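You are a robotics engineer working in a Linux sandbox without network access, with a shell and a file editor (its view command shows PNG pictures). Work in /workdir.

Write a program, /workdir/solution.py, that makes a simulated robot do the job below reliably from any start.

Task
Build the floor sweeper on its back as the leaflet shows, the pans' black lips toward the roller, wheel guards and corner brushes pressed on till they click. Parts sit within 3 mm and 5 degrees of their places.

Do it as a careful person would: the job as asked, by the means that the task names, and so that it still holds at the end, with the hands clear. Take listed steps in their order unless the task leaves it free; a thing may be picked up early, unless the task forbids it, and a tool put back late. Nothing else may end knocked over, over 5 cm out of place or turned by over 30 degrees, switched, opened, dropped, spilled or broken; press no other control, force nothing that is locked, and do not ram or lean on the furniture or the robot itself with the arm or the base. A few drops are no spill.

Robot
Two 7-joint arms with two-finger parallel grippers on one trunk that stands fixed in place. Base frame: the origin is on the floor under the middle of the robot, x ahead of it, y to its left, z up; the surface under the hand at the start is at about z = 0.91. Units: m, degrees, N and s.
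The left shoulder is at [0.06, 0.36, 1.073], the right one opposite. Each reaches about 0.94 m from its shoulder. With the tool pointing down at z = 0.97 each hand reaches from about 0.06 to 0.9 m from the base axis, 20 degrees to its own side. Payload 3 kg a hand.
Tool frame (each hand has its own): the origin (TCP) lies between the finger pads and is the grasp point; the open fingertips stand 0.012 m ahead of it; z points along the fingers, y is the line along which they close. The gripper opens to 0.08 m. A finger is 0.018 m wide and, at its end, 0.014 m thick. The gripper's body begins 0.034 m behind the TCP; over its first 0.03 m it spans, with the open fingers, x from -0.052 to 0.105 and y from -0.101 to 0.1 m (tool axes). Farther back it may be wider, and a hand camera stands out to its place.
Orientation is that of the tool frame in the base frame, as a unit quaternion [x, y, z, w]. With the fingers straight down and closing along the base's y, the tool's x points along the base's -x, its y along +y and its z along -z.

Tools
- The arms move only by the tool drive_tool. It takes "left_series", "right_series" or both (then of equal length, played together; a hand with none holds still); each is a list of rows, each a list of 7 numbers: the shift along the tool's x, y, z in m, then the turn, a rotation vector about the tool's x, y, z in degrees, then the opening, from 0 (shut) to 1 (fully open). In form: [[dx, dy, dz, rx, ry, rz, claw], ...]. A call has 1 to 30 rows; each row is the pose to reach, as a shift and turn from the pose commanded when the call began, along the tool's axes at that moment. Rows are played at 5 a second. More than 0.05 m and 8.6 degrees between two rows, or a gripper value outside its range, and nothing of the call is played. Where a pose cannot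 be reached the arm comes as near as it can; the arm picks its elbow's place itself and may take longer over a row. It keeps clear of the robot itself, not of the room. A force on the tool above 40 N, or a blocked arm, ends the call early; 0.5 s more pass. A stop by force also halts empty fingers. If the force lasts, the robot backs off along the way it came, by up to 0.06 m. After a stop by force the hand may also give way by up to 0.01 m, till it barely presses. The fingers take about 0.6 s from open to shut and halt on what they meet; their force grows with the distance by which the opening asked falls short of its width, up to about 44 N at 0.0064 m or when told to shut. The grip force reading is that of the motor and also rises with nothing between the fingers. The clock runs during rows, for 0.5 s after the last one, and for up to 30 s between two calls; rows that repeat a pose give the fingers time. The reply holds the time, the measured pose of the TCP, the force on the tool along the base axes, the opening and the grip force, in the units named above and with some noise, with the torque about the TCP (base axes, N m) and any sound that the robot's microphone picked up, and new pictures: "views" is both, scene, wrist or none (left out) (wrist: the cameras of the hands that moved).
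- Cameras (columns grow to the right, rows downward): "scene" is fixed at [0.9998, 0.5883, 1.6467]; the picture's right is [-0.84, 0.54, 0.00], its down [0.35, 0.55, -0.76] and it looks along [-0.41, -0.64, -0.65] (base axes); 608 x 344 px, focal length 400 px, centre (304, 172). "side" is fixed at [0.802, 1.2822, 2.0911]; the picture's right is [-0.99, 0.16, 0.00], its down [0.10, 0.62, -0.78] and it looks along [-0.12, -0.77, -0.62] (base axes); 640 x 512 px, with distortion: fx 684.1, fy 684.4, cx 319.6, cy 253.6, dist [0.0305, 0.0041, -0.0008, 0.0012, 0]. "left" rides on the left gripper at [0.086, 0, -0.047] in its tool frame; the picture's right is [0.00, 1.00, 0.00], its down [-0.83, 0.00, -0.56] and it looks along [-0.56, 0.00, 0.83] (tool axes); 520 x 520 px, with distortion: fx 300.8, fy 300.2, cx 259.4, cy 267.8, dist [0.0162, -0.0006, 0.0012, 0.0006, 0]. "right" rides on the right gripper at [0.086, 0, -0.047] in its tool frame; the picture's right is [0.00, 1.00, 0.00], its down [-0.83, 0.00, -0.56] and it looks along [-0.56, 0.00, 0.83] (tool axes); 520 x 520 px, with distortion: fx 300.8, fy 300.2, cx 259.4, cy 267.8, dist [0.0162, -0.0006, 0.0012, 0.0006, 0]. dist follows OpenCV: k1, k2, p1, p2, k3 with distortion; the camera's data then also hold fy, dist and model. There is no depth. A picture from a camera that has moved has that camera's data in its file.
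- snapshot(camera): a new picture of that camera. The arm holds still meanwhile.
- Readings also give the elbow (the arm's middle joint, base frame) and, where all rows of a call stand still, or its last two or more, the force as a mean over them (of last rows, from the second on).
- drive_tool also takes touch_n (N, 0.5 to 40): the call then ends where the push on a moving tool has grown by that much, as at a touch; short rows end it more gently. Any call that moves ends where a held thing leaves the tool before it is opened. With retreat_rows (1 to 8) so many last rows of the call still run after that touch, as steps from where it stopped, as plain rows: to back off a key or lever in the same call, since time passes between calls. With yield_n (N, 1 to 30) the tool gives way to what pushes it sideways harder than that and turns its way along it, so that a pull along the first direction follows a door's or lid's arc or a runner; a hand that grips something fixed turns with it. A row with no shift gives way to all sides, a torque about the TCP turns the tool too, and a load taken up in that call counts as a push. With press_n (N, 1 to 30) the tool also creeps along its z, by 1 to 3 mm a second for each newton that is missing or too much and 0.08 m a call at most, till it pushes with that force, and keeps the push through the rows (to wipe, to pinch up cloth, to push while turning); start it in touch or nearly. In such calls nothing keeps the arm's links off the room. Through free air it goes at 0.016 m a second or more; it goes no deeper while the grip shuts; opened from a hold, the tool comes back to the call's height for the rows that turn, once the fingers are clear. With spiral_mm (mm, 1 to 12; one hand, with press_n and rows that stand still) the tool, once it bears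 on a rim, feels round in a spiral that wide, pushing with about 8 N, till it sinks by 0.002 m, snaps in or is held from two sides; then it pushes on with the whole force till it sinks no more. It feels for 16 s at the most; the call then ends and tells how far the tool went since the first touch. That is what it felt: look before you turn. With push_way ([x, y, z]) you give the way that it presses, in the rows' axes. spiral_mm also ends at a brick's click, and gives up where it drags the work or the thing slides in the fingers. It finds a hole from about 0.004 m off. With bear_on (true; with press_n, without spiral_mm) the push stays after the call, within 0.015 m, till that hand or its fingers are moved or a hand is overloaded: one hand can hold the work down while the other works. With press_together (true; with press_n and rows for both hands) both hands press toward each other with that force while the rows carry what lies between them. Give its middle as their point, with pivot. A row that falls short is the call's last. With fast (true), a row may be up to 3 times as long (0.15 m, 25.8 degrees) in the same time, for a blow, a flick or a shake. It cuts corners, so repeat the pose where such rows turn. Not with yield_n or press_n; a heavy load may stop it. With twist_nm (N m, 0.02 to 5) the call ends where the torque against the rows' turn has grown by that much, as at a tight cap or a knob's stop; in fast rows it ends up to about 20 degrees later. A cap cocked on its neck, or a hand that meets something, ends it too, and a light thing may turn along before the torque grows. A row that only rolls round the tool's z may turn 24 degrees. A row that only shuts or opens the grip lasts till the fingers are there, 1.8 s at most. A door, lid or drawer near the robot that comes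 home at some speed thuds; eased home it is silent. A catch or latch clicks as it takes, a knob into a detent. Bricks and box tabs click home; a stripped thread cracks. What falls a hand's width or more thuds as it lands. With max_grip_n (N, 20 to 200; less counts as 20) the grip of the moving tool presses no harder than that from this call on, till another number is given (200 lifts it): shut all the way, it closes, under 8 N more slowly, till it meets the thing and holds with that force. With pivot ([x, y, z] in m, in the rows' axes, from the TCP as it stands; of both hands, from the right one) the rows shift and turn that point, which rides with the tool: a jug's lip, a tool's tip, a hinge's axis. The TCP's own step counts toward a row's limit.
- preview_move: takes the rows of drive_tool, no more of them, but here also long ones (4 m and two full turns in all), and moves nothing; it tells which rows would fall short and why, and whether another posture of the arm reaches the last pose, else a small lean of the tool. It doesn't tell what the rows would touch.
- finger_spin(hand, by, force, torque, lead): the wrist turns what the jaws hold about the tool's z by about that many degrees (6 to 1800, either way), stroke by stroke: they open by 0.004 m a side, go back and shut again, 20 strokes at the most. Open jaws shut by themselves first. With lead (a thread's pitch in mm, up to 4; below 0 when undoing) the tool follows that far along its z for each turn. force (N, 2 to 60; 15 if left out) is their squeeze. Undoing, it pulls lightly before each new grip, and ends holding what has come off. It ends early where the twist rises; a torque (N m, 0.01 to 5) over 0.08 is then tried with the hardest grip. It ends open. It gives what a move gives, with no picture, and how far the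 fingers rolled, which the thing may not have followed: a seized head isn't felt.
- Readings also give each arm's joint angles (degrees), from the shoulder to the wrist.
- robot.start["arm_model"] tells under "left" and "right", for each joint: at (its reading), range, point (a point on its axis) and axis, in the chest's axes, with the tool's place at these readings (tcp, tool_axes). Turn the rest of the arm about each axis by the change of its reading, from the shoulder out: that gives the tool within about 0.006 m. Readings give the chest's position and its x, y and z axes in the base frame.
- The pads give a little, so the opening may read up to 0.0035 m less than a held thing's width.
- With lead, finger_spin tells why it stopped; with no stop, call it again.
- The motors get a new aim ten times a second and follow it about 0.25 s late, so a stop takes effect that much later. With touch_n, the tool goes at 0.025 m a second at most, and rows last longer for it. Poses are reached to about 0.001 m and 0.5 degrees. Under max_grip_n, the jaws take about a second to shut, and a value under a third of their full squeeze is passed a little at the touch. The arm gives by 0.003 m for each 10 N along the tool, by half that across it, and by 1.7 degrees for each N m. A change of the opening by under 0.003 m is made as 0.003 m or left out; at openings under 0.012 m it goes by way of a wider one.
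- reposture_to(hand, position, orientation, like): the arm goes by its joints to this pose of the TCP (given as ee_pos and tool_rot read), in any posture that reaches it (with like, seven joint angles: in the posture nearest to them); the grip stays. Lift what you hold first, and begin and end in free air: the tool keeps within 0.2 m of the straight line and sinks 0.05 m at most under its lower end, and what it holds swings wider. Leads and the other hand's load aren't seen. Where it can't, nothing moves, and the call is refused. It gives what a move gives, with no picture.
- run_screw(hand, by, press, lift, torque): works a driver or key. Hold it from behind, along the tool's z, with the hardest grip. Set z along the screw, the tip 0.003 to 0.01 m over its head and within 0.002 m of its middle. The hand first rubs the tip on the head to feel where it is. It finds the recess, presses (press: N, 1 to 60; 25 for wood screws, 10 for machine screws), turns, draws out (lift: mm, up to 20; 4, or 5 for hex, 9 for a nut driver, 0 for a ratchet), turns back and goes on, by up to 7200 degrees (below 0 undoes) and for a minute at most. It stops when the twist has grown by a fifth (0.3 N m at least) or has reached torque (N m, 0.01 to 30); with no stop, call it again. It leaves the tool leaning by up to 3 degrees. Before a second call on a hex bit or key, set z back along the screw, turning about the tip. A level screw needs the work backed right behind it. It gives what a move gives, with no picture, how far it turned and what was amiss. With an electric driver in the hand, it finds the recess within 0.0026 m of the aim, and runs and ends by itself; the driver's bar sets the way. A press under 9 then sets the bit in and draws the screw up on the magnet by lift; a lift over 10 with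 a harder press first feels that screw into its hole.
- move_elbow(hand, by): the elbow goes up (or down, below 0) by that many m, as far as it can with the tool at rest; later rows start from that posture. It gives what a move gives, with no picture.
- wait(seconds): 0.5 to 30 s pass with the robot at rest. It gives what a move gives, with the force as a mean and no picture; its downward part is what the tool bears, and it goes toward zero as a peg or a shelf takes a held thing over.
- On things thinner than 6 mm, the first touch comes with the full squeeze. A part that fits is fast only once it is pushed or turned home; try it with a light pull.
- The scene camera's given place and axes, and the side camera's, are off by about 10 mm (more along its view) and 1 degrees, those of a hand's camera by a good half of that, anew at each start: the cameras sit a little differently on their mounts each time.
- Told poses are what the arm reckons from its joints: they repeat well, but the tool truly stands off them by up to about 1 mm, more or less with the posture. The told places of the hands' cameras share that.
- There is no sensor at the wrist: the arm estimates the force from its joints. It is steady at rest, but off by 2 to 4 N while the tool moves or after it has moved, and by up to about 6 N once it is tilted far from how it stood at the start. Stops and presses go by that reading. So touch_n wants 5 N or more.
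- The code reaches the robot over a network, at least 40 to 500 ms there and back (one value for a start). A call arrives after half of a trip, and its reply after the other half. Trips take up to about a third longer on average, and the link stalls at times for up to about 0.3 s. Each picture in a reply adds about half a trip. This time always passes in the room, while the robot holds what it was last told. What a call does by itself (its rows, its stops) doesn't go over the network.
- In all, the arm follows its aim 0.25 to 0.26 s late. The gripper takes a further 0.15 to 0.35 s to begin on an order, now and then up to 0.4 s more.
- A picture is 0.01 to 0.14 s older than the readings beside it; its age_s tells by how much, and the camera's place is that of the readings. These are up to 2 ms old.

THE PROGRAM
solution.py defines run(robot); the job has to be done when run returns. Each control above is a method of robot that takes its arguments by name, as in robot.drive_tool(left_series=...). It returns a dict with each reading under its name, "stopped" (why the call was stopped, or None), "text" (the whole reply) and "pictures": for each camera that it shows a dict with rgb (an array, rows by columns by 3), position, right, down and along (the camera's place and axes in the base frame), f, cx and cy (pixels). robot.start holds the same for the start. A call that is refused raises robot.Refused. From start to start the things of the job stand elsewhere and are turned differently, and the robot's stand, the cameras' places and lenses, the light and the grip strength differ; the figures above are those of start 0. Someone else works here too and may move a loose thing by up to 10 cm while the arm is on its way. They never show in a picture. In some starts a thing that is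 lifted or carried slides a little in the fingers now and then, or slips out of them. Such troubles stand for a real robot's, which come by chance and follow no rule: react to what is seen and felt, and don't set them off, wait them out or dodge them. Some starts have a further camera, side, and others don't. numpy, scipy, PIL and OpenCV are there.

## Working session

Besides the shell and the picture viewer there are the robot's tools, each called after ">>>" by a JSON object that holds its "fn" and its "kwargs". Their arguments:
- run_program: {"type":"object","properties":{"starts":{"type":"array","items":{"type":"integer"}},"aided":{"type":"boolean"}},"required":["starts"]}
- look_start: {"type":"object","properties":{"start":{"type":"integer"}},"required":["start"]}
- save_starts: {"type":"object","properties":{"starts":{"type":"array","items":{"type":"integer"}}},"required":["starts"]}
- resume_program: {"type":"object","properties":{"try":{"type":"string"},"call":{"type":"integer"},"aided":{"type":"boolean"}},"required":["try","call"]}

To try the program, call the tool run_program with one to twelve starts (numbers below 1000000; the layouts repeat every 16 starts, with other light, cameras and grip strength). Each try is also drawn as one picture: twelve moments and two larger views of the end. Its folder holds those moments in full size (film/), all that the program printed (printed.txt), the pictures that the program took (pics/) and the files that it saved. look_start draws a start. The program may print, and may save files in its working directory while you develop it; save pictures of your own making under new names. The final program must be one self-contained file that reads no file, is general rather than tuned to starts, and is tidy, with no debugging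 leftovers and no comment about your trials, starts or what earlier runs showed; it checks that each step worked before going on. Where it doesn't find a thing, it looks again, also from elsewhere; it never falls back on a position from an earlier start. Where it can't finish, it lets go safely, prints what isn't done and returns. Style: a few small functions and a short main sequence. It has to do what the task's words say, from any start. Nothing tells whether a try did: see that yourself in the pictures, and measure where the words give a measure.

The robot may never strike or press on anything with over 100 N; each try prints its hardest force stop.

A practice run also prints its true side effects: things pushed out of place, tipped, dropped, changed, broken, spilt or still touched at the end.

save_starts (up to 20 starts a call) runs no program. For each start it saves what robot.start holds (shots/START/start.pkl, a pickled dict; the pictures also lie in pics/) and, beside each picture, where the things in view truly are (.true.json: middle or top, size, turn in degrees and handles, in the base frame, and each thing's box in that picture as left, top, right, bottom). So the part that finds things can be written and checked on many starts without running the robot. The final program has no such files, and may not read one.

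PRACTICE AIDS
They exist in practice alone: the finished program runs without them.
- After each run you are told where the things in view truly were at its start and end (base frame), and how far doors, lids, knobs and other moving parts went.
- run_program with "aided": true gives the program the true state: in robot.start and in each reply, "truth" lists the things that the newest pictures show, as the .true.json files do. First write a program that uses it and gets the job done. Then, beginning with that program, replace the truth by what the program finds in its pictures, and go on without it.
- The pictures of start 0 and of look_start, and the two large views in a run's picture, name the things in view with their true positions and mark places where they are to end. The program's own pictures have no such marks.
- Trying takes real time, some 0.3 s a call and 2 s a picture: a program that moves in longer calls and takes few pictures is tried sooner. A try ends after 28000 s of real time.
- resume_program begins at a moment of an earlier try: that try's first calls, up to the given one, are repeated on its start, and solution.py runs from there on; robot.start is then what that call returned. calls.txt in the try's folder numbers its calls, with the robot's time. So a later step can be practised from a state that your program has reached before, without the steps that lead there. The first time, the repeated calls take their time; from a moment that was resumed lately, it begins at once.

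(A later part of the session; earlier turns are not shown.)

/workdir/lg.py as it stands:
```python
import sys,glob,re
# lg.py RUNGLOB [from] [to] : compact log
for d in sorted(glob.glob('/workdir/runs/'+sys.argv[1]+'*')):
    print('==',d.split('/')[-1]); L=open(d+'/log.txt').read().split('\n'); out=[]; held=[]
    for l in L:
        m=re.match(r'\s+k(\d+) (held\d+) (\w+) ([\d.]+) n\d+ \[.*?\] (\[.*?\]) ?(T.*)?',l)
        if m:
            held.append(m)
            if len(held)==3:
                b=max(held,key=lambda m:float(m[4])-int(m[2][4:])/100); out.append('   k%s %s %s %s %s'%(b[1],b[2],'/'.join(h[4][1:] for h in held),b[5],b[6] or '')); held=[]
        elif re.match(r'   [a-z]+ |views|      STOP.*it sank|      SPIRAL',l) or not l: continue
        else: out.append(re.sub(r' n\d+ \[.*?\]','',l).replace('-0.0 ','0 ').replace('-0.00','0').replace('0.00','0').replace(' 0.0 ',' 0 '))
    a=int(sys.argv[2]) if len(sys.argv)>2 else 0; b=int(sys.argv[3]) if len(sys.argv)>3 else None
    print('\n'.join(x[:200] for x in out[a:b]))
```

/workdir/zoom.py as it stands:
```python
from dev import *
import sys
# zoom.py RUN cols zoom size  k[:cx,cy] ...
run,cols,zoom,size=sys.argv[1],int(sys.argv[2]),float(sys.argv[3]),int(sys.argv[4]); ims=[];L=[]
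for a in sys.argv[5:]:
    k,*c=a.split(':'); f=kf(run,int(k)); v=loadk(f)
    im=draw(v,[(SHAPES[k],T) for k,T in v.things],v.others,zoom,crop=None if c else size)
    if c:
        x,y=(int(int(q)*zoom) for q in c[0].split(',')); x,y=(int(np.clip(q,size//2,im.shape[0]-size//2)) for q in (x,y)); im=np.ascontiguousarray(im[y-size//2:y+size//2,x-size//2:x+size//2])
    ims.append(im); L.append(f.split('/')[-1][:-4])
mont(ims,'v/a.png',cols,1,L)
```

```bash
cd /workdir; python3 lg.py 014 | grep -v 'after housing\|gripped'
```

```text
== 014_start12
cal left [-1.9 -3.4 6.1 | -0.22 0.24 -0.30] [463.0 453.6 910.0 | 0 0 -90.49] [0.28 0.43 0.11 0.2  0.18 0.15 0.17] [0.91, 0.9, 0.9, 0.92, 0.9, 0.92, 0.92]
plan comb left 4.7069 [0.0 0 0.0 | -4.00 0 0] [0.0 0 15.0 | 0 180 0] [0.0 0 4.0 | 0 0 0]
   k20 pick comb 0.95 [-0.1 0.1 0 | 0 -0.05 -0.06] T[-1 -1  0]
   k22 held6 .73/.89/.91 [-0.8 -1.0 -0.0 | 0.00 -0.00 0.05] T[-1 -1  0]
   k24 held0 .89/.89/.89 [-0.1 -0.1 0.0 | 0.00 0.00 -0.09] T[-1  0  1]
   k27 place housing 0.73 [-0.1 0 0 | -0.04 0.12 -0.19] T[ 0 -1 -1]
down [0.2 -0.1 4.4 | -0.20 -0.13 -0.01] [0.02, 0.31, 0.13]
spiral [1.0 -4.7 -0.6 | -0.20 0.04 -0.01] 0.0112
   k29 after comb 0.96 [0.9 -0.6 -0.7 | 0.07 -0.37 0.03] T[-2 -1  0]
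plan roller left 1.86 [0.0 0 0.0 | 17.00 0 0] [0.0 0 4.0 | 0 180 0] [0.0 0 34.5 | 0 0 0]
   k30 pick roller 0.84 [2.5 0.6 0.2 | 0 0.08 0.02] T[-1 -1  0]
   k31 held0 .40/.38/.41 [-0.2 -0.4 0.0 | -0.00 0.00 0.19] T[-1 -1  0]
   k34 held0 .49/.51/.59 [-0.0 -0.0 0.0 | -0.00 0.00 0.20] T[-1 -1  0]
   k37 place housing 0.71 [-0.6 -0.2 0.1 | 0.05 -0.04 -0.02] T[ 0 -1 -1]
down [0.1 -0.3 0.3 | -0.04 -0.18 -0.09] [0.11, 0.29, 0.09]
   k39 after roller 0.74 [0.3 0 2.7 | 0 2.02 0.32] T[-2  0 -2]
plan pan left 0.891 [0.0 0 0.0 | 0 0 0] [0.0 0 49.5 | -180 0 0] [0.0 -58.5 4.0 | 0 0 180]
   k40 pick pan 0.93 [0.1 -0.4 0.1 | 0.06 -0.18 0.04] T[1 0 0]
   k41 held0 .94/.94/.94 [0.4 0.6 0.0 | -0.01 0.00 -0.04] T[1 1 0]
   k44 held0 .74/.74/.78 [0.2 -0.1 0.0 | 0.01 -0.00 0.08] T[1 1 0]
   k47 place housing 0.82 [-0.7 0 -0.1 | 0.01 0.07 0.35] T[ 0  0 -1]
down [-0.1 -0.6 9.1 | -0.30 0 0.16] [0.18, 0.32, 0.37]
spiral [0.1 -2.3 -0.4 | -0.38 -0.08 -0.32] 074
   k49 after pan 0.88 [0.5 0.8 0.7 | 0.11 -0.18 -0.45] T[ 0  1 -1]
plan pan left 0.8374 [0.0 0 0.0 | 0 0 0] [0.0 0 49.5 | 0 180 0] [0.0 58.5 4.0 | 0 0 0]
   k50 pick pan 0.91 [-0.2 0.4 -0.1 | -0.06 0.10 -0.03] T[-1  0  0]
   k51 held0 .84/.84/.85 [-0.3 -1.1 0.2 | 0.01 0.01 -0.01] T[-1 -1  1]
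   k54 held0 .74/.74/.76 [-0.3 -0.1 0.1 | 0.00 0.00 -0.02] T[ 0 -1  1]
   k57 place housing 0.87 [0.3 0.1 0.2 | 0.07 -0.16 -0.14] T[ 0 -1 -1]
down [0.0 0.3 35.1 | 0.36 0.10 -0.15] [0.17, 0.15, 0.24]
spiral [1.3 -0.5 -0.6 | -0.20 0.18 -0.15] 074
   k59 after pan 0.61 [-0.5 0.5 0.2 | -0.35 -0.34 -0.06] T[ 1 -1  0]
plan wheel left 0.6799 [0.0 0 0.0 | 0 0 0] [0.0 0 22.0 | -180 0 0] [-105.5 58.0 32.0 | 0 0 -90]
   k60 pick wheel 0.72 [-0.2 0.1 0 | 0.02 0 -0.86] T[1 0 0]
   k61 held0 .81/.81/.90 [0.1 0.9 0.0 | -0.00 -0.00 -0.03] T[1 0 1]
   k64 held0 .84/.84/.86 [-0.1 0.0 0.0 | 0.00 0.00 0.02] T[1 0 1]
   k67 place housing 0.85 [-0.3 0.2 -0.1 | 0.05 -0.19 -0.15] T[ 0 -1 -1]
down [-0.2 -0.1 -0.2 | 0.17 0.25 -0.14] [0.32, 0.15, 0.1]
   k69 after wheel 0.57 [0.2 -0.2 0.5 | -0.22 0 -0.14] T[0 0 0]
plan wheel left 0.6152 [0.0 0 0.0 | 0 0 180] [0.0 0 22.0 | 0 180 0] [-105.5 -58.0 32.0 | 0 0 90]
   k70 pick wheel 0.82 [0.9 0.7 0 | 0.03 0 -0.83] T[ 1 -1  0]
   k71 held0 .95/.95/.96 [0.6 -0.8 0.0 | -0.00 0.00 0.05] T[-2  1  0]
   k74 held0 .74/.74/.78 [-0.2 0.1 -0.0 | 0.00 0.00 -0.04] T[-1  0  0]
   k77 place housing 0.91 [0.3 -0.5 0 | 0.20 -0.02 -0.25] T[-1  0 -1]
down [0.3 -0.6 0.2 | -0.23 -0.25 0.24] [0.27, 0.2, 0.32]
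   k79 after wheel 0.57 [0.1 -0.3 1.0 | 0.11 0 -0.40] T[-1  0  0]
plan wheel left 0.7888 [0.0 0 0.0 | 0 0 0] [0.0 0 22.0 | -180 0 0] [105.5 58.0 32.0 | 0 0 -90]
   k80 pick wheel 0.74 [0.4 0.5 0 | 0.01 0 -0.85] T[2 0 0]
   k81 held0 .94/.94/.95 [0.0 0.7 0.0 | 0.00 -0.00 0.06] T[ 1 -1  0]
   k84 held0 .77/.77/.77 [0.0 0.0 0.0 | -0.00 -0.00 0.03] T[ 1 -1  0]
   k87 place housing 0.97 [-0.1 0.2 0 | -0.15 0.08 0.04] T[-1 -1 -1]
down [-0.8 -0.1 -0.3 | 0.31 -0.19 -0.09] [0.1, 0.24, 0.33]
   k89 after wheel 0.52 [0.0 -0.2 0.7 | -0.44 0 -0.45] T[ 1  0 -1]
plan wheel left 0.8103 [0.0 0 0.0 | 0 0 180] [0.0 0 22.0 | 0 180 0] [105.5 -58.0 32.0 | 0 0 90]
   k90 pick wheel 0.74 [1.0 0.3 0.1 | 0.01 0 -0.53] T[ 1 -1  0]
   k91 held0 .85/.86/.86 [0.3 -1.0 0.0 | 0.00 0.00 0.01] T[-1  1  0]
   k94 held0 .87/.87/.86 [-0.1 -0.0 0.0 | 0.00 -0.00 0.00] T[-1  0  0]
   k97 place housing 0.93 [-0.2 -0.2 0.3 | 0.29 -0.07 0.12] T[ 0 -1 -1]
down [0 -0.2 -0.2 | -0.15 -0.03 0.19] [0.07, 0.2, 0.34]
   k99 after wheel 0.51 [0.0 -0.1 0.9 | 0.50 0 -0.31] T[ 0  1 -1]
plan guard left 0.8343 [0.0 0 0.0 | 0 0 0] [0.0 0 19.0 | 0 180 0] [105.5 0 40.0 | 0 0 0]
   k100 pick guard 1.00 [0.8 0.2 0.5 | 0.03 0.21 -0.02] T[-1 -1  0]
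   k101 held0 .79/.79/.80 [-0.2 -1.1 0.1 | -0.01 -0.00 -0.10] T[-2  0  0]
   k104 held0 .70/.70/.70 [0.2 -0.1 0.0 | 0.09 0.00 -0.11] T[-2  0 -1]
   k107 place housing 0.76 [-0.9 -1.1 0 | 0.07 -0.06 0.38] T[ 0  0 -1]
down [-0.4 0 8.4 | -0.15 -0.34 -0.08] [0.18, 0.38, 0.32]
spiral [-1.0 0 1.1 | -0.24 -0.10 -0.56] 0.0317
   k109 after guard 0.72 [-0.1 0.2 1.8 | -0.24 0.38 0.21] T[-1 -1 -1]
top [-0.3 0.8 -2.3 | 0 0 0.16]
pressed 10 [-0.8 1.0 -2.1 | -0.24 0.08 0] [-2.1, -0.5, 10.0]
pressed 14 [-0.6 1.0 -2.1 | -0.32 0 0.16] [-2.1, -1.5, 14.5]
      HEARD snap
pressed 18 [-0.7 1.1 -1.1 | -0.16 0.16 0] [-5.9, -0.5, 18.5]
plan guard left 1.605 [0.0 0 0.0 | 0 0 0] [0.0 0 19.0 | 0 180 0] [-105.5 0 40.0 | 0 0 0]
   k110 pick guard 0.99 [0.5 0.2 0.4 | 0 0.15 -0.09] T[-1 -1  0]
   k111 held0 .92/.92/.93 [-0.1 -1.1 0.1 | -0.04 -0.00 0.01] T[-2 -1  0]
   k114 held0 .59/.59/.58 [0.3 0.0 0.0 | 0.04 -0.00 -0.04] T[-2 -1  0]
   k117 place housing 0.62 [0.3 0.3 -0.2 | -0.09 -0.49 0.16] T[-1 -1  0]
down [0.2 -0.3 9.4 | 0.06 -0.20 0.33] [-0.05, 0.17, 0.16]
spiral [-0.1 -0.3 2.7 | 0.21 0.12 -0.65] 0.0317
   k119 after guard 0.74 [-0.7 0.9 2.1 | -0.35 0.61 -0.09] T[-1 -1 -1]
top [-0.1 0.3 -2.6 | 0 0 0]
pressed 10 [-0.3 0.3 -2.3 | -0.16 0.16 0] [0.0, 0.2, 9.5]
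pressed 14 [-0.4 0.5 -2.2 | -0.16 0.16 0] [-1.4, 0.0, 14.0]
      HEARD snap
pressed 18 [-0.4 0.3 -1.7 | 0.16 0.16 0] [-4.5, -1.5, 17.5]
plan brush left 0.5541 [0.0 0 0.0 | 0 0 75.00] [0.0 0 13.5 | 0 180 0] [-105.0 115.0 32.0 | 0 0 75.00]
   k120 pick brush 0.66 [1.4 -2.3 0 | 0 -0.01 0] T[ 1 -2  0]
   k123 held18 .51/.51/.76 [-1.6 -1.0 2.6 | 0.01 -5.47 0.00] T[ 1 -1 -2]
   k124 held0 .68/.70/.78 [0.2 -0.0 0.0 | 0.00 0.00 0.00] T[ 0  0 -3]
   k127 place housing 0.91 [-1.4 0.4 -0.1 | -0.05 -0.04 -0.43] T[0 0 0]
down [0.2 0.1 10.7 | 0.06 -0.05 -0.32] [0.13, 0.4, 0.4]
spiral [-4.5 -2.0 -2.5 | -0.21 -0.32 0.50] 0.0266
   k129 after brush 0.59 [1.4 -0.1 0.3 | 0.34 0.90 0] T[-2  0  1]
top [0.3 -0.1 -2.2 | 0 0 0]
pressed 10 [-0.5 0.2 -1.7 | -0.03 -0.23 -0.11] [-3.7, -0.8, 9.7]
pressed 14 [-0.4 0.2 -1.4 | -0.17 -0.44 -0.12] [-2.7, -1.3, 13.8]
      HEARD snap
pressed 18 [-1.2 0.1 -1.0 | -0.21 -0.66 -0.01] [-5.6, -2.2, 18.4]
plan brush left 0.6468 [0.0 0 0.0 | 0 0 150] [0.0 0 13.5 | 0 180 0] [105.0 115.0 32.0 | 0 0 75.00]
   k130 pick brush 0.55 [0.2 0.9 0 | 0.02 0.02 0] T[ 1 -1  0]
   k131 held0 .53/.53/.71 [0.4 -0.8 0.0 | 0.01 0.00 0.00] T[-2  0  0]
   k134 held0 .65/.65/.66 [0.2 -0.1 0.0 | 0.00 0.00 -0.00] T[-1  1 -2]
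   k137 place housing 0.92 [-0.9 0.4 0 | -0.04 0.04 -0.51] T[-1 -1  0]
down [0.4 0.1 3.5 | 0.05 -0.29 -0.25] [0.1, 0.27, 0.24]
   k139 after brush 0.70 [0.2 -0.3 0.6 | 0.08 1.80 0] T[-2  1  0]
top [-0.4 0.4 -1.6 | 0.02 0.16 0.05]
pressed 10 [-0.5 0.5 -1.3 | -0.06 -0.41 -0.09] [0.7, -0.2, 10.6]
      HEARD snap
pressed 14 [-0.8 0.4 -0.3 | -0.06 -0.41 -0.09] [-0.1, 0.5, 12.1]
plan brush left 0.663 [0.0 0 0.0 | 0 0 15.00] [0.0 0 13.5 | -180 0 0] [-105.0 -115.0 32.0 | 0 0 -90]
   k140 pick brush 0.07 [-3.0 -5.8 0 | 0 0 0] T[ 66 -36   0]
```

```bash
cd /workdir && python3 zoom.py 014_start12 4 2.5 390 120 121 123 131 31:260,110 34:260,110 31:260,350 39:260,100
```

```text
(no output)
```

View /workdir/v/a.png

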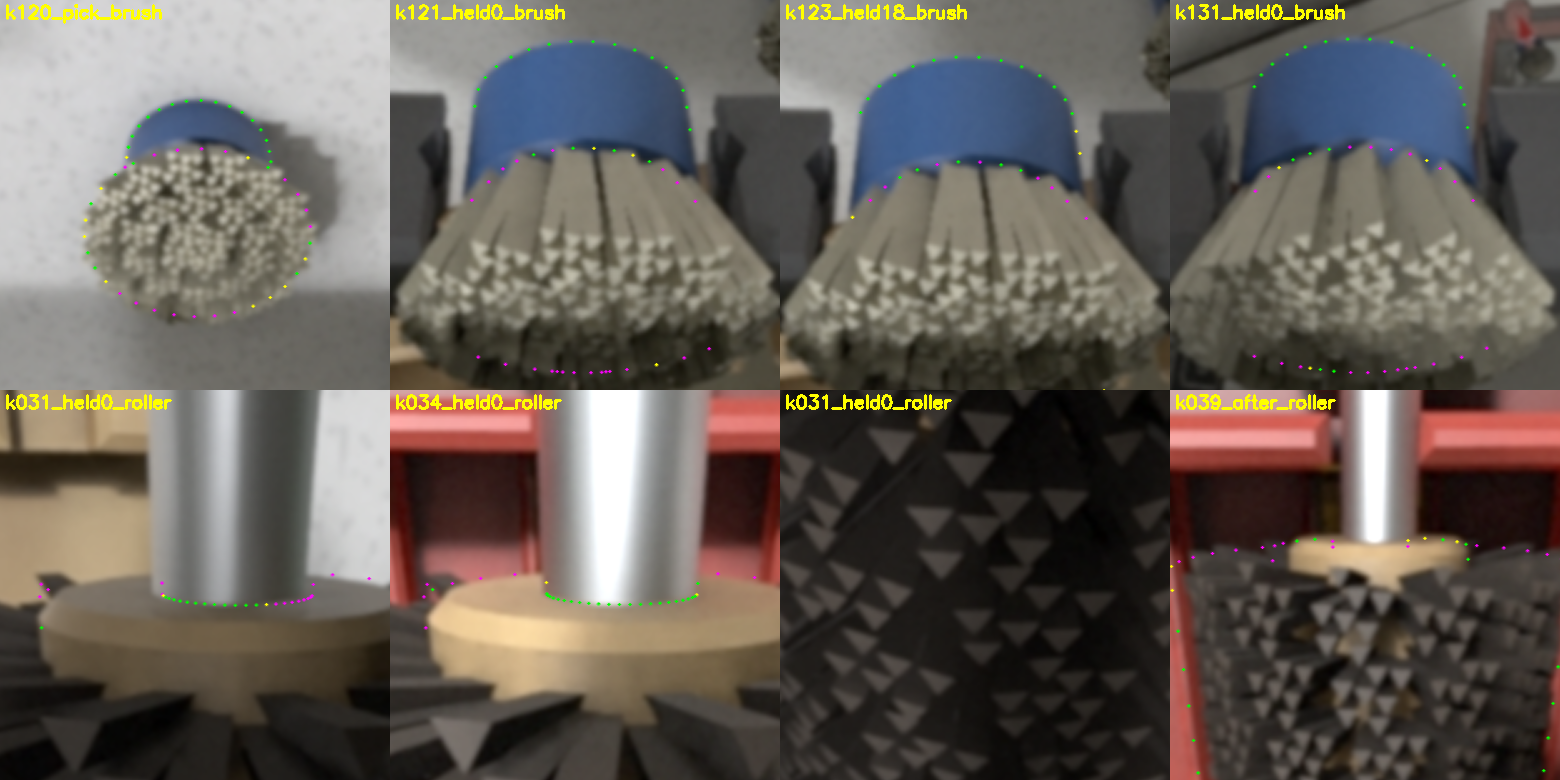

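```bash
cd /workdir && cat build.sh ed.py && wc -l src/*.py x/*.py && cat src/a_geom.py src/b_vision.py
```

```text
#!/bin/bash
# build.sh [extra files]: joins the modules into solution.py
cd /workdir; cat src/[a-y]_*.py "$@" > solution.py; python3 -m py_compile solution.py; wc -l solution.py
def sub(f,a,b):
    f=f if '/' in f else [g for g in __import__('glob').glob('/workdir/src/'+f+'_*.py')][0]
    s=open(f).read(); assert s.count(a)==1,(f,s.count(a),a); open(f,'w').write(s.replace(a,b))
def cut(f,a,b,new):
    f=f if '/' in f else [g for g in __import__('glob').glob('/workdir/src/'+f+'_*.py')][0]
    s=open(f).read(); i=s.index(a); j=s.index(b,i+1) if b else len(s); open(f,'w').write(s[:i]+new+s[j:])
  201 src/a_geom.py
  152 src/b_vision.py
  112 src/c_search.py
  134 src/d_arm.py
  112 src/e_plan.py
  249 src/f_bench.py
  147 src/g_work.py
   51 x/debug.py
   13 x/hand.py
   15 x/prec.py
   45 x/survey.py
   25 x/touch.py
 1256 total
"""Builds the floor sweeper: comb, roller, pans, wheels, wheel guards and corner brushes.

Poses are 4 x 4 matrices in the base frame. Shapes are written in mm, all else is in m.
Parts are found by their colours and then measured by fitting their shapes to the edges
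that a hand camera sees: on the counter, again in the fingers, and at last in their places.
"""
import functools
import itertools
from collections import namedtuple
from dataclasses import dataclass

import cv2
import numpy as np
from scipy.optimize import least_squares, linear_sum_assignment
from scipy.spatial import ConvexHull
from scipy.spatial.transform import Rotation

MM = 0.001
COUNTER_Z = 0.91


# ---------------------------------------------------------------- poses

def shift(x=0.0, y=0.0, z=0.0):
    pose = np.eye(4)
    pose[:3, 3] = x, y, z
    return pose


def turn(x=0.0, y=0.0, z=0.0):
    """The turn by a rotation vector in degrees."""
    pose = np.eye(4)
    pose[:3, :3] = cv2.Rodrigues(np.radians([x, y, z]))[0]
    return pose


def from_steps(steps):
    """The pose for a shift in m and a rotation vector in degrees."""
    return shift(*steps[:3]) @ turn(*steps[3:])


def to_steps(pose):
    return np.r_[pose[:3, 3], Rotation.from_matrix(pose[:3, :3]).as_rotvec(degrees=True)]


def inverse(pose):
    return np.linalg.inv(pose)


def moved(pose, points):
    return np.asarray(points) @ pose[:3, :3].T + pose[:3, 3]


def at(pose):
    return pose[:3, 3]


def heading(vector):
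    return np.degrees(np.arctan2(vector[1], vector[0]))


def apart(a, b):
    return np.linalg.norm(at(a) - at(b))


def unit(vectors):
    return vectors / np.maximum(np.linalg.norm(vectors, axis=-1, keepdims=True), 1e-12)


def first(entry):
    return entry[0]


def ramp(values, low, high):
    return np.clip((values - low) / (high - low), 0, 1)


# ---------------------------------------------------------------- shapes

class Solid:
    """A convex piece of one material, with points along its edges."""

    def __init__(self, corners_mm, material):
        self.material = material
        self.corners = np.array(corners_mm, float) * MM
        hull = ConvexHull(self.corners)
        self.planes = np.unique(hull.equations.round(6), axis=0)
        self.middle = self.corners.mean(0)
        self.radius = np.linalg.norm(self.corners - self.middle, axis=1).max()
        self.edges = np.vstack([self._edge_points(hull, a, b) for a in range(len(hull.simplices))
                                for b in hull.neighbors[a] if a < b
                                and hull.equations[a, :3] @ hull.equations[b, :3] < 0.9999])

    def _edge_points(self, hull, a, b):
        """Rows of: point, direction of the edge, and the normals of its two faces."""
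        start, end = self.corners[np.intersect1d(hull.simplices[a], hull.simplices[b])]
        count = int(np.clip(np.linalg.norm(end - start) / (2.5 * MM), 1, 40))
        points = start + np.outer((np.arange(count) + 0.5) / count, end - start)
        rest = np.r_[unit(end - start), hull.equations[a, :3], hull.equations[b, :3]]
        return np.c_[points, np.tile(rest, (count, 1))]

    def entry(self, eye, rays):
        """How far along each unit ray the solid begins; infinite where the ray misses it."""
        reach = np.full(len(rays), np.inf)
        way = self.middle - eye
        near = way @ way - (rays @ way) ** 2 < self.radius ** 2
        if near.any():
            slope = rays[near] @ self.planes[:, :3].T
            meet = -(self.planes[:, :3] @ eye + self.planes[:, 3]) / np.where(slope == 0, 1e-12, slope)
            enters = np.where(slope < 0, meet, -np.inf).max(1)
            leaves = np.where(slope >= 0, meet, np.inf).min(1)
            reach[near] = np.where((enters < leaves) & (enters > 0), enters, np.inf)
        return reach

    def top(self, pose, x, y):
        """The highest z of the solid, set at a pose, over places x, y; minus infinity beside it."""
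        a, b, c, d = (self.planes @ inverse(pose)).T
        z = -(np.multiply.outer(x, a) + np.multiply.outer(y, b) + d) / np.where(abs(c) < 1e-6, 1e-6, c)
        upper = z[..., c > -1e-6].min(-1)
        return np.where(upper >= z[..., c <= -1e-6].max(-1), upper, -np.inf)


def box(x, y, z, material):
    """A box; a single number for a side stands for that far either way."""
    spans = [(-span, span) if np.isscalar(span) else span for span in (x, y, z)]
    return Solid(list(itertools.product(*spans)), material)


def lathe(axis, rings, material, middle=(0, 0, 0), sides=32):
    """A round piece about the axis 0, 1 or 2, from rings of (place along it, radius)."""
    angles = np.linspace(0, 2 * np.pi, sides, endpoint=False)
    corners = [(radius * np.cos(a), radius * np.sin(a), place) for place, radius in rings for a in angles]
    return Solid(np.roll(corners, axis + 1, axis=1) + middle, material)


def mirrored(solids, axis):
    """The solids, and their mirror images across the axis."""
    flip = np.where(np.arange(3) == axis, -1, 1)
    return solids + [Solid(solid.corners / MM * flip, solid.material) for solid in solids]


def pin(x, y, foot):
    """A polished pin, whose side mirrors the red round it."""
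    return [lathe(2, [(foot, 3.9), (foot + 8, 3.9)], "red", (x, y, 0), 12),
            lathe(2, [(foot + 8, 4), (foot + 9.4, 3)], "pin", (x, y, 0), 16)]


def housing_shape():
    quarter = [box((86, 90), (4.5, 53.5), (28, 40), "red"), box((86, 90), (62.5, 88), (28, 40), "red"),
               box((121, 125), (62.5, 88), (28, 40), "red"), box((62, 86), (7, 9), (4, 9), "red"),
               box((93, 117), (92, 115), (29, 32), "red"),
               lathe(2, [(29, 12), (32, 12)], "red", (105, 115, 0), 24), *pin(105, 115, 32)]
    side = [box((86, 90), 88, (4, 28), "red"), box((121, 125), 88, (4, 28), "red"),
            box((121, 125), 53.5, (28, 40), "red"), box((96, 121), 10, (4, 40), "red"), *pin(105.5, 0, 40)]
    end = [box(125, (88, 92), (4, 40), "red"), box(86, (26, 29), (4, 13), "red"),
           box(119, (92, 96), (11, 24), "plain")]
    return [box(125, 92, (0, 4), "red"), *mirrored(mirrored(quarter, 1) + side, 0), *mirrored(end, 1)]


def guard_shape():
    return [*mirrored([box((10, 23.5), 92, (0, 4), "black")], 0), *mirrored([box(10, (83, 92), (0, 4), "black")], 1),
            box(10, 33.3, (0, 4), "black"), box(14, 16.5, (4, 14), "black")]


def pan_shape():
    return [box(85, 28.5, (34, 36), "grey"), *mirrored([box((83, 85), 28.5, (0, 34), "grey")], 0),
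            box(83, (26.5, 28.5), (0, 34), "grey"), box(83, (-24, 26.5), (0, 2), "plain"),
            box(21, 3.5, (36, 47.5), "grey"), box(77.5, (-28.6, -21.5), (33.9, 36.2), "black")]


def wheel_shape():
    return [lathe(1, [(-7, 22.5), (-5.5, 24), (5.5, 24), (7, 22.5)], "tyre"),
            lathe(1, [(-7.1, 18), (7.1, 18)], "hub"),
            lathe(1, [(-15, 4.5), (-12.5, 7), (12.5, 7), (15, 4.5)], "hub", sides=16),
            lathe(1, [(-19, 3.5), (19, 3.5)], "pin", sides=16)]


def roller_shape():
    end = [lathe(0, [(74, 10.5), (79, 10.5)], "wood", sides=24), lathe(0, [(79, 4), (80, 4)], "steel", sides=48),
           lathe(0, [(80, 4.2), (94.5, 4.2)], "vague", sides=12)]
    return [lathe(0, [(-77.5, 21.2), (77.5, 21.2)], "black"), *mirrored(end, 0)]


LEAFLET_LEAN = 0.5
SHAPES = {
    "housing": housing_shape(),
    "comb": [box(85, 6, (0, 4), "yellow"), box(83.5, 6, (4, 9), "yellow")],
    "roller": roller_shape(),
    "cradle": [box(98, 26, (0, 5), "wood"), *mirrored([box((85, 91), 16, (5, 27), "wood"),
               *mirrored([box((85, 91), (4.5, 16), (27, 34), "wood")], 1)], 0)],
    "pan": pan_shape(),
    "wheel": wheel_shape(),
    "rack": [box(145, 26, (0, 5), "wood"), *mirrored([box(140, (15.5, 21.5), (5, 28), "wood"), *mirrored(
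        [box((42.5, 109.5), (15.5, 21.5), (28, 35), "wood"), box((118.5, 140), (15.5, 21.5), (28, 35), "wood")], 0),
        box(33.5, (15.5, 21.5), (28, 35), "wood")], 1)],
    "guard": guard_shape(),
    "brush": [lathe(2, [(0, 13), (11.5, 13)], "blue"), lathe(2, [(11.5, 11), (21, 18), (24, 9)], "bristle")],
    "leaflet": [Solid([(x, y, z) for x in (-212, 212) for y, z in ((0, 0), (270 * LEAFLET_LEAN, 270), (170, 0))], "plain"),
                box(600, (175, 300), (0, 500), "plain")],
    "bottle": [lathe(2, [(0, 40), (170, 40)], "plain", sides=12)],
}


# ---------------------------------------------------------------- pictures

# Mixes of red, green and blue that are higher on a material than beside it.
SIGNATURES = {"red": (1, -1, 0), "yellow": (0, 1, -1), "blue": (-1, 0, 1), "wood": (1, 0, -1),
              "black": (-0.33, -0.33, -0.33), "bristle": (-0.2, -0.2, -0.6)}
# The same for one material in front of another.
PAIR_SIGNATURES = {("pin", "red"): (-1, 1, 0), ("tyre", "red"): (-1, 1, 0), ("hub", "red"): (-1, 1, 0),
                   ("steel", "red"): (-1, 1, 0), ("grey", "red"): (-1, 1, 0), ("black", "red"): (-1, 0.3, 0),
                   ("tyre", "wood"): (-1, 0, 1), ("pin", "wood"): (-1, 0, 1), ("steel", "wood"): (-1, 0, 1),
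                   ("hub", "tyre"): (1, 0, -0.5), ("tyre", "hub"): (-1, 0, 0.5), ("bristle", "blue"): (1, 0, -1),
                   ("grey", "black"): (0.33, 0.33, 0.33), ("tyre", "black"): (0.33, 0.33, 0.33)}
UNSURE = {"grey", "tyre", "hub", "steel"}

# Score is the share of the edges that were found; support is that share among those that tell of each step.
Fit = namedtuple("Fit", "pose score seen support")


def camera_pose(picture):
    pose = shift(*picture["position"])
    pose[:3, :3] = Rotation.from_matrix(np.column_stack([picture[k] for k in ("right", "down", "along")])).as_matrix()
    return pose


def balanced(rgb):
    """The picture, scaled so that the counter is a neutral grey of about 1."""
    image = rgb.astype(np.float32)
    pixels = image[::4, ::4].reshape(-1, 3)
    pixels = pixels[(np.ptp(pixels, axis=1) < 0.3 * pixels.max(1)) & (pixels.max(1) < 250)]
    bright = pixels[pixels.sum(1) >= np.percentile(pixels.sum(1), 70)]
    return image / np.median(bright, axis=0)


class View:
    """A picture with its camera. For a hand camera, tool is the hand's pose and blind what hides things."""

    def __init__(self, picture, camera, tool=None, blind=()):
        self.picture, self.camera, self.tool, self.blind = picture, camera, tool, list(blind)
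        self.focal = np.array([picture["f"], picture.get("fy", picture["f"])])
        self.centre = np.array([picture["cx"], picture["cy"]])
        self.dist = np.array(picture.get("dist", np.zeros(5)))
        self.image = cv2.GaussianBlur(balanced(picture["rgb"]), (0, 0), 0.8)
        self.size = np.array(self.image.shape[1::-1])
        self.clues = {}

    def project(self, points):
        """The pixels of points, and which of them lie in the picture."""
        local = moved(inverse(self.camera), points)
        x, y = np.moveaxis(np.clip(local[..., :2] / np.maximum(local[..., 2:], 0.005), -3, 3), -1, 0)
        k1, k2, p1, p2, k3 = self.dist
        rr = x * x + y * y
        bulge = 1 + rr * (k1 + rr * (k2 + rr * k3))
        pixels = self.centre + self.focal * np.stack([x * bulge + 2 * p1 * x * y + p2 * (rr + 2 * x * x),
                                                      y * bulge + 2 * p2 * x * y + p1 * (rr + 2 * y * y)], -1)
        return pixels, (local[..., 2] > 0.01) & (rr < 3) & ((pixels > 5) & (pixels < self.size - 6)).all(-1)


def sample(image, pixels):
    return cv2.remap(image, pixels.astype(np.float32), None, cv2.INTER_LINEAR, borderMode=cv2.BORDER_REPLICATE)


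def first_hits(eye, points, things):
    """For rays from the eye through points: the distance and the material of what they meet first."""
    reach, material = np.full(len(points), np.inf), np.full(len(points), "", object)
    for solids, pose in things:
        local_eye, rays = moved(inverse(pose), eye), unit(points - eye) @ pose[:3, :3]
        for solid in solids:
            entry = solid.entry(local_eye, rays)
            material[entry < reach] = solid.material
            reach = np.minimum(reach, entry)
    return reach, material


def signature(front, behind):
    """The colour mix that falls across an edge, then 1 if it may as well rise; None if there is no edge."""
    if (front, behind) in PAIR_SIGNATURES:
        return (*PAIR_SIGNATURES[front, behind], 0)
    if front in SIGNATURES and front != behind:
        return (*SIGNATURES[front], 0)
    if front in UNSURE:
        return 0.33, 0.33, 0.33, 1
    return None


def outline(view, solids, pose, others):
    """The edges of a shape that the view should show: points, outward ways (own frame) and signatures."""
    edges = np.vstack([solid.edges for solid in solids])
    front = np.repeat([solid.material for solid in solids], [len(solid.edges) for solid in solids])
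    points, along, normal_a, normal_b = np.split(edges, 4, axis=1)
    sight = points - moved(inverse(pose), at(view.camera))
    faces_a, faces_b = (normal_a * sight).sum(1) < 0, (normal_b * sight).sum(1) < 0
    crease = faces_a & faces_b & (((normal_a * normal_b).sum(1) < 0.1) & (front == "grey"))
    keep = ((faces_a != faces_b) | crease) & view.project(moved(pose, points))[1]
    points, sight, front, crease = points[keep], sight[keep], front[keep], crease[keep]
    outward = unit(np.cross(along[keep], sight))
    outward *= np.sign((outward * (normal_a + normal_b)[keep]).sum(1))[:, None]
    distance = np.linalg.norm(sight, axis=1)
    beside = points + outward * (1.5 * distance / view.focal[0])[:, None]
    reach, material = first_hits(at(view.camera), moved(pose, np.r_[points, beside]),
                                 [(solids, pose), *others, *view.blind])
    (reach_on, reach_beside), behind = np.split(reach, 2), material[len(points):]
    signatures = [signature(a, b) for a, b in zip(front, behind)]
    flush = (front == behind) & ~crease & (reach_beside < distance + 3 * MM)
    keep = (reach_on > distance - 0.7 * MM) & (reach_beside > distance - 4 * MM) & (behind != "vague") & ~flush
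    keep &= np.array([s is not None for s in signatures], bool)
    return points[keep], outward[keep], np.array([s for s, k in zip(signatures, keep) if k]).reshape(-1, 4)


def find_edges(view, points, outward, signatures, window):
    """Looks across each expected edge: the pixel found, the way across it, and how clear it is."""
    pixels = view.project(points)[0]
    ray = unit(points - at(view.camera))
    along = unit(view.project(points + np.cross(outward, ray) * 0.1 * MM)[0] - pixels)
    across = along[:, ::-1] * [1, -1]
    across *= np.sign((across * (view.project(points + outward * 0.1 * MM)[0] - pixels)).sum(1))[:, None]
    steps = np.arange(-window - 2, window + 3)
    line = pixels[:, None] + steps[None, :, None] * across[:, None]
    colours = sum(sample(view.image, line + k * along[:, None]) for k in (-1.5, 0, 1.5)) / 3
    profile = (colours * signatures[:, None, :3]).sum(2)
    fall = profile[:, :-2] - profile[:, 2:]
    fall = np.where(signatures[:, 3:] > 0, abs(fall), fall)
    clarity = fall / (colours.mean(2)[:, 1:-1] + 0.15)
    peak = (fall[:, 1:-1] >= fall[:, :-2]) & (fall[:, 1:-1] > fall[:, 2:])
    merit = peak * np.sqrt(np.clip(clarity[:, 1:-1], 0, 0.4)) * np.exp(-(steps[2:-2] / (window + 1)) ** 2)
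    rows, best = np.arange(len(points)), merit.argmax(1) + 1
    before, top, after = fall[rows, best - 1], fall[rows, best], fall[rows, best + 1]
    offset = steps[best + 1] + np.clip(0.5 * (before - after) / np.minimum(before - 2 * top + after, -1e-6), -1, 1)
    return pixels + offset[:, None] * across, across, ramp(clarity[rows, best], 0.02, 0.08) * (merit.max(1) > 0)


def fit(view, solids, guess, doubt, others=(), windows=(12, 8, 5, 3, 2)):
    """Fits a shape to the view's edges. Doubt is the guess's, in mm and degrees along its own axes."""
    pose, doubt = guess, np.r_[np.array(doubt[:3]) * MM, doubt[3:]]
    for window in windows:
        points, outward, signatures = outline(view, solids, pose, others)
        if len(points) < 8:
            return Fit(guess, 0.0, 0, np.zeros(6))
        found, across, clarity = find_edges(view, moved(pose, points), outward @ pose[:3, :3].T, signatures, window)
        for scale in (window, window / 2, window / 4, window / 4):
            relative = inverse(view.camera) @ pose
            local = moved(relative, points)
            miss = ((found - view.project(moved(pose, points))[0]) * across).sum(1)
            pull = np.c_[across, -(across * local[:, :2]).sum(1) / local[:, 2]] * view.focal[0] / local[:, 2:]
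            pull = pull @ relative[:3, :3]
            slopes = np.c_[pull, np.radians(np.cross(points, pull))]
            weight = clarity / (1 + (miss / scale) ** 2) ** 2 / (1 + scale)
            normal = slopes.T @ (slopes * weight[:, None]) + np.diag(doubt ** -2)
            back = to_steps(inverse(pose) @ guess) / doubt ** 2
            pose = pose @ from_steps(np.linalg.solve(normal, slopes.T @ (weight * miss) + back))
    agrees = clarity * (abs(miss) < 1.5)
    return Fit(pose, agrees.mean(), len(points), agrees @ slopes ** 2 / ((slopes ** 2).sum(0) + 1e-9))
```

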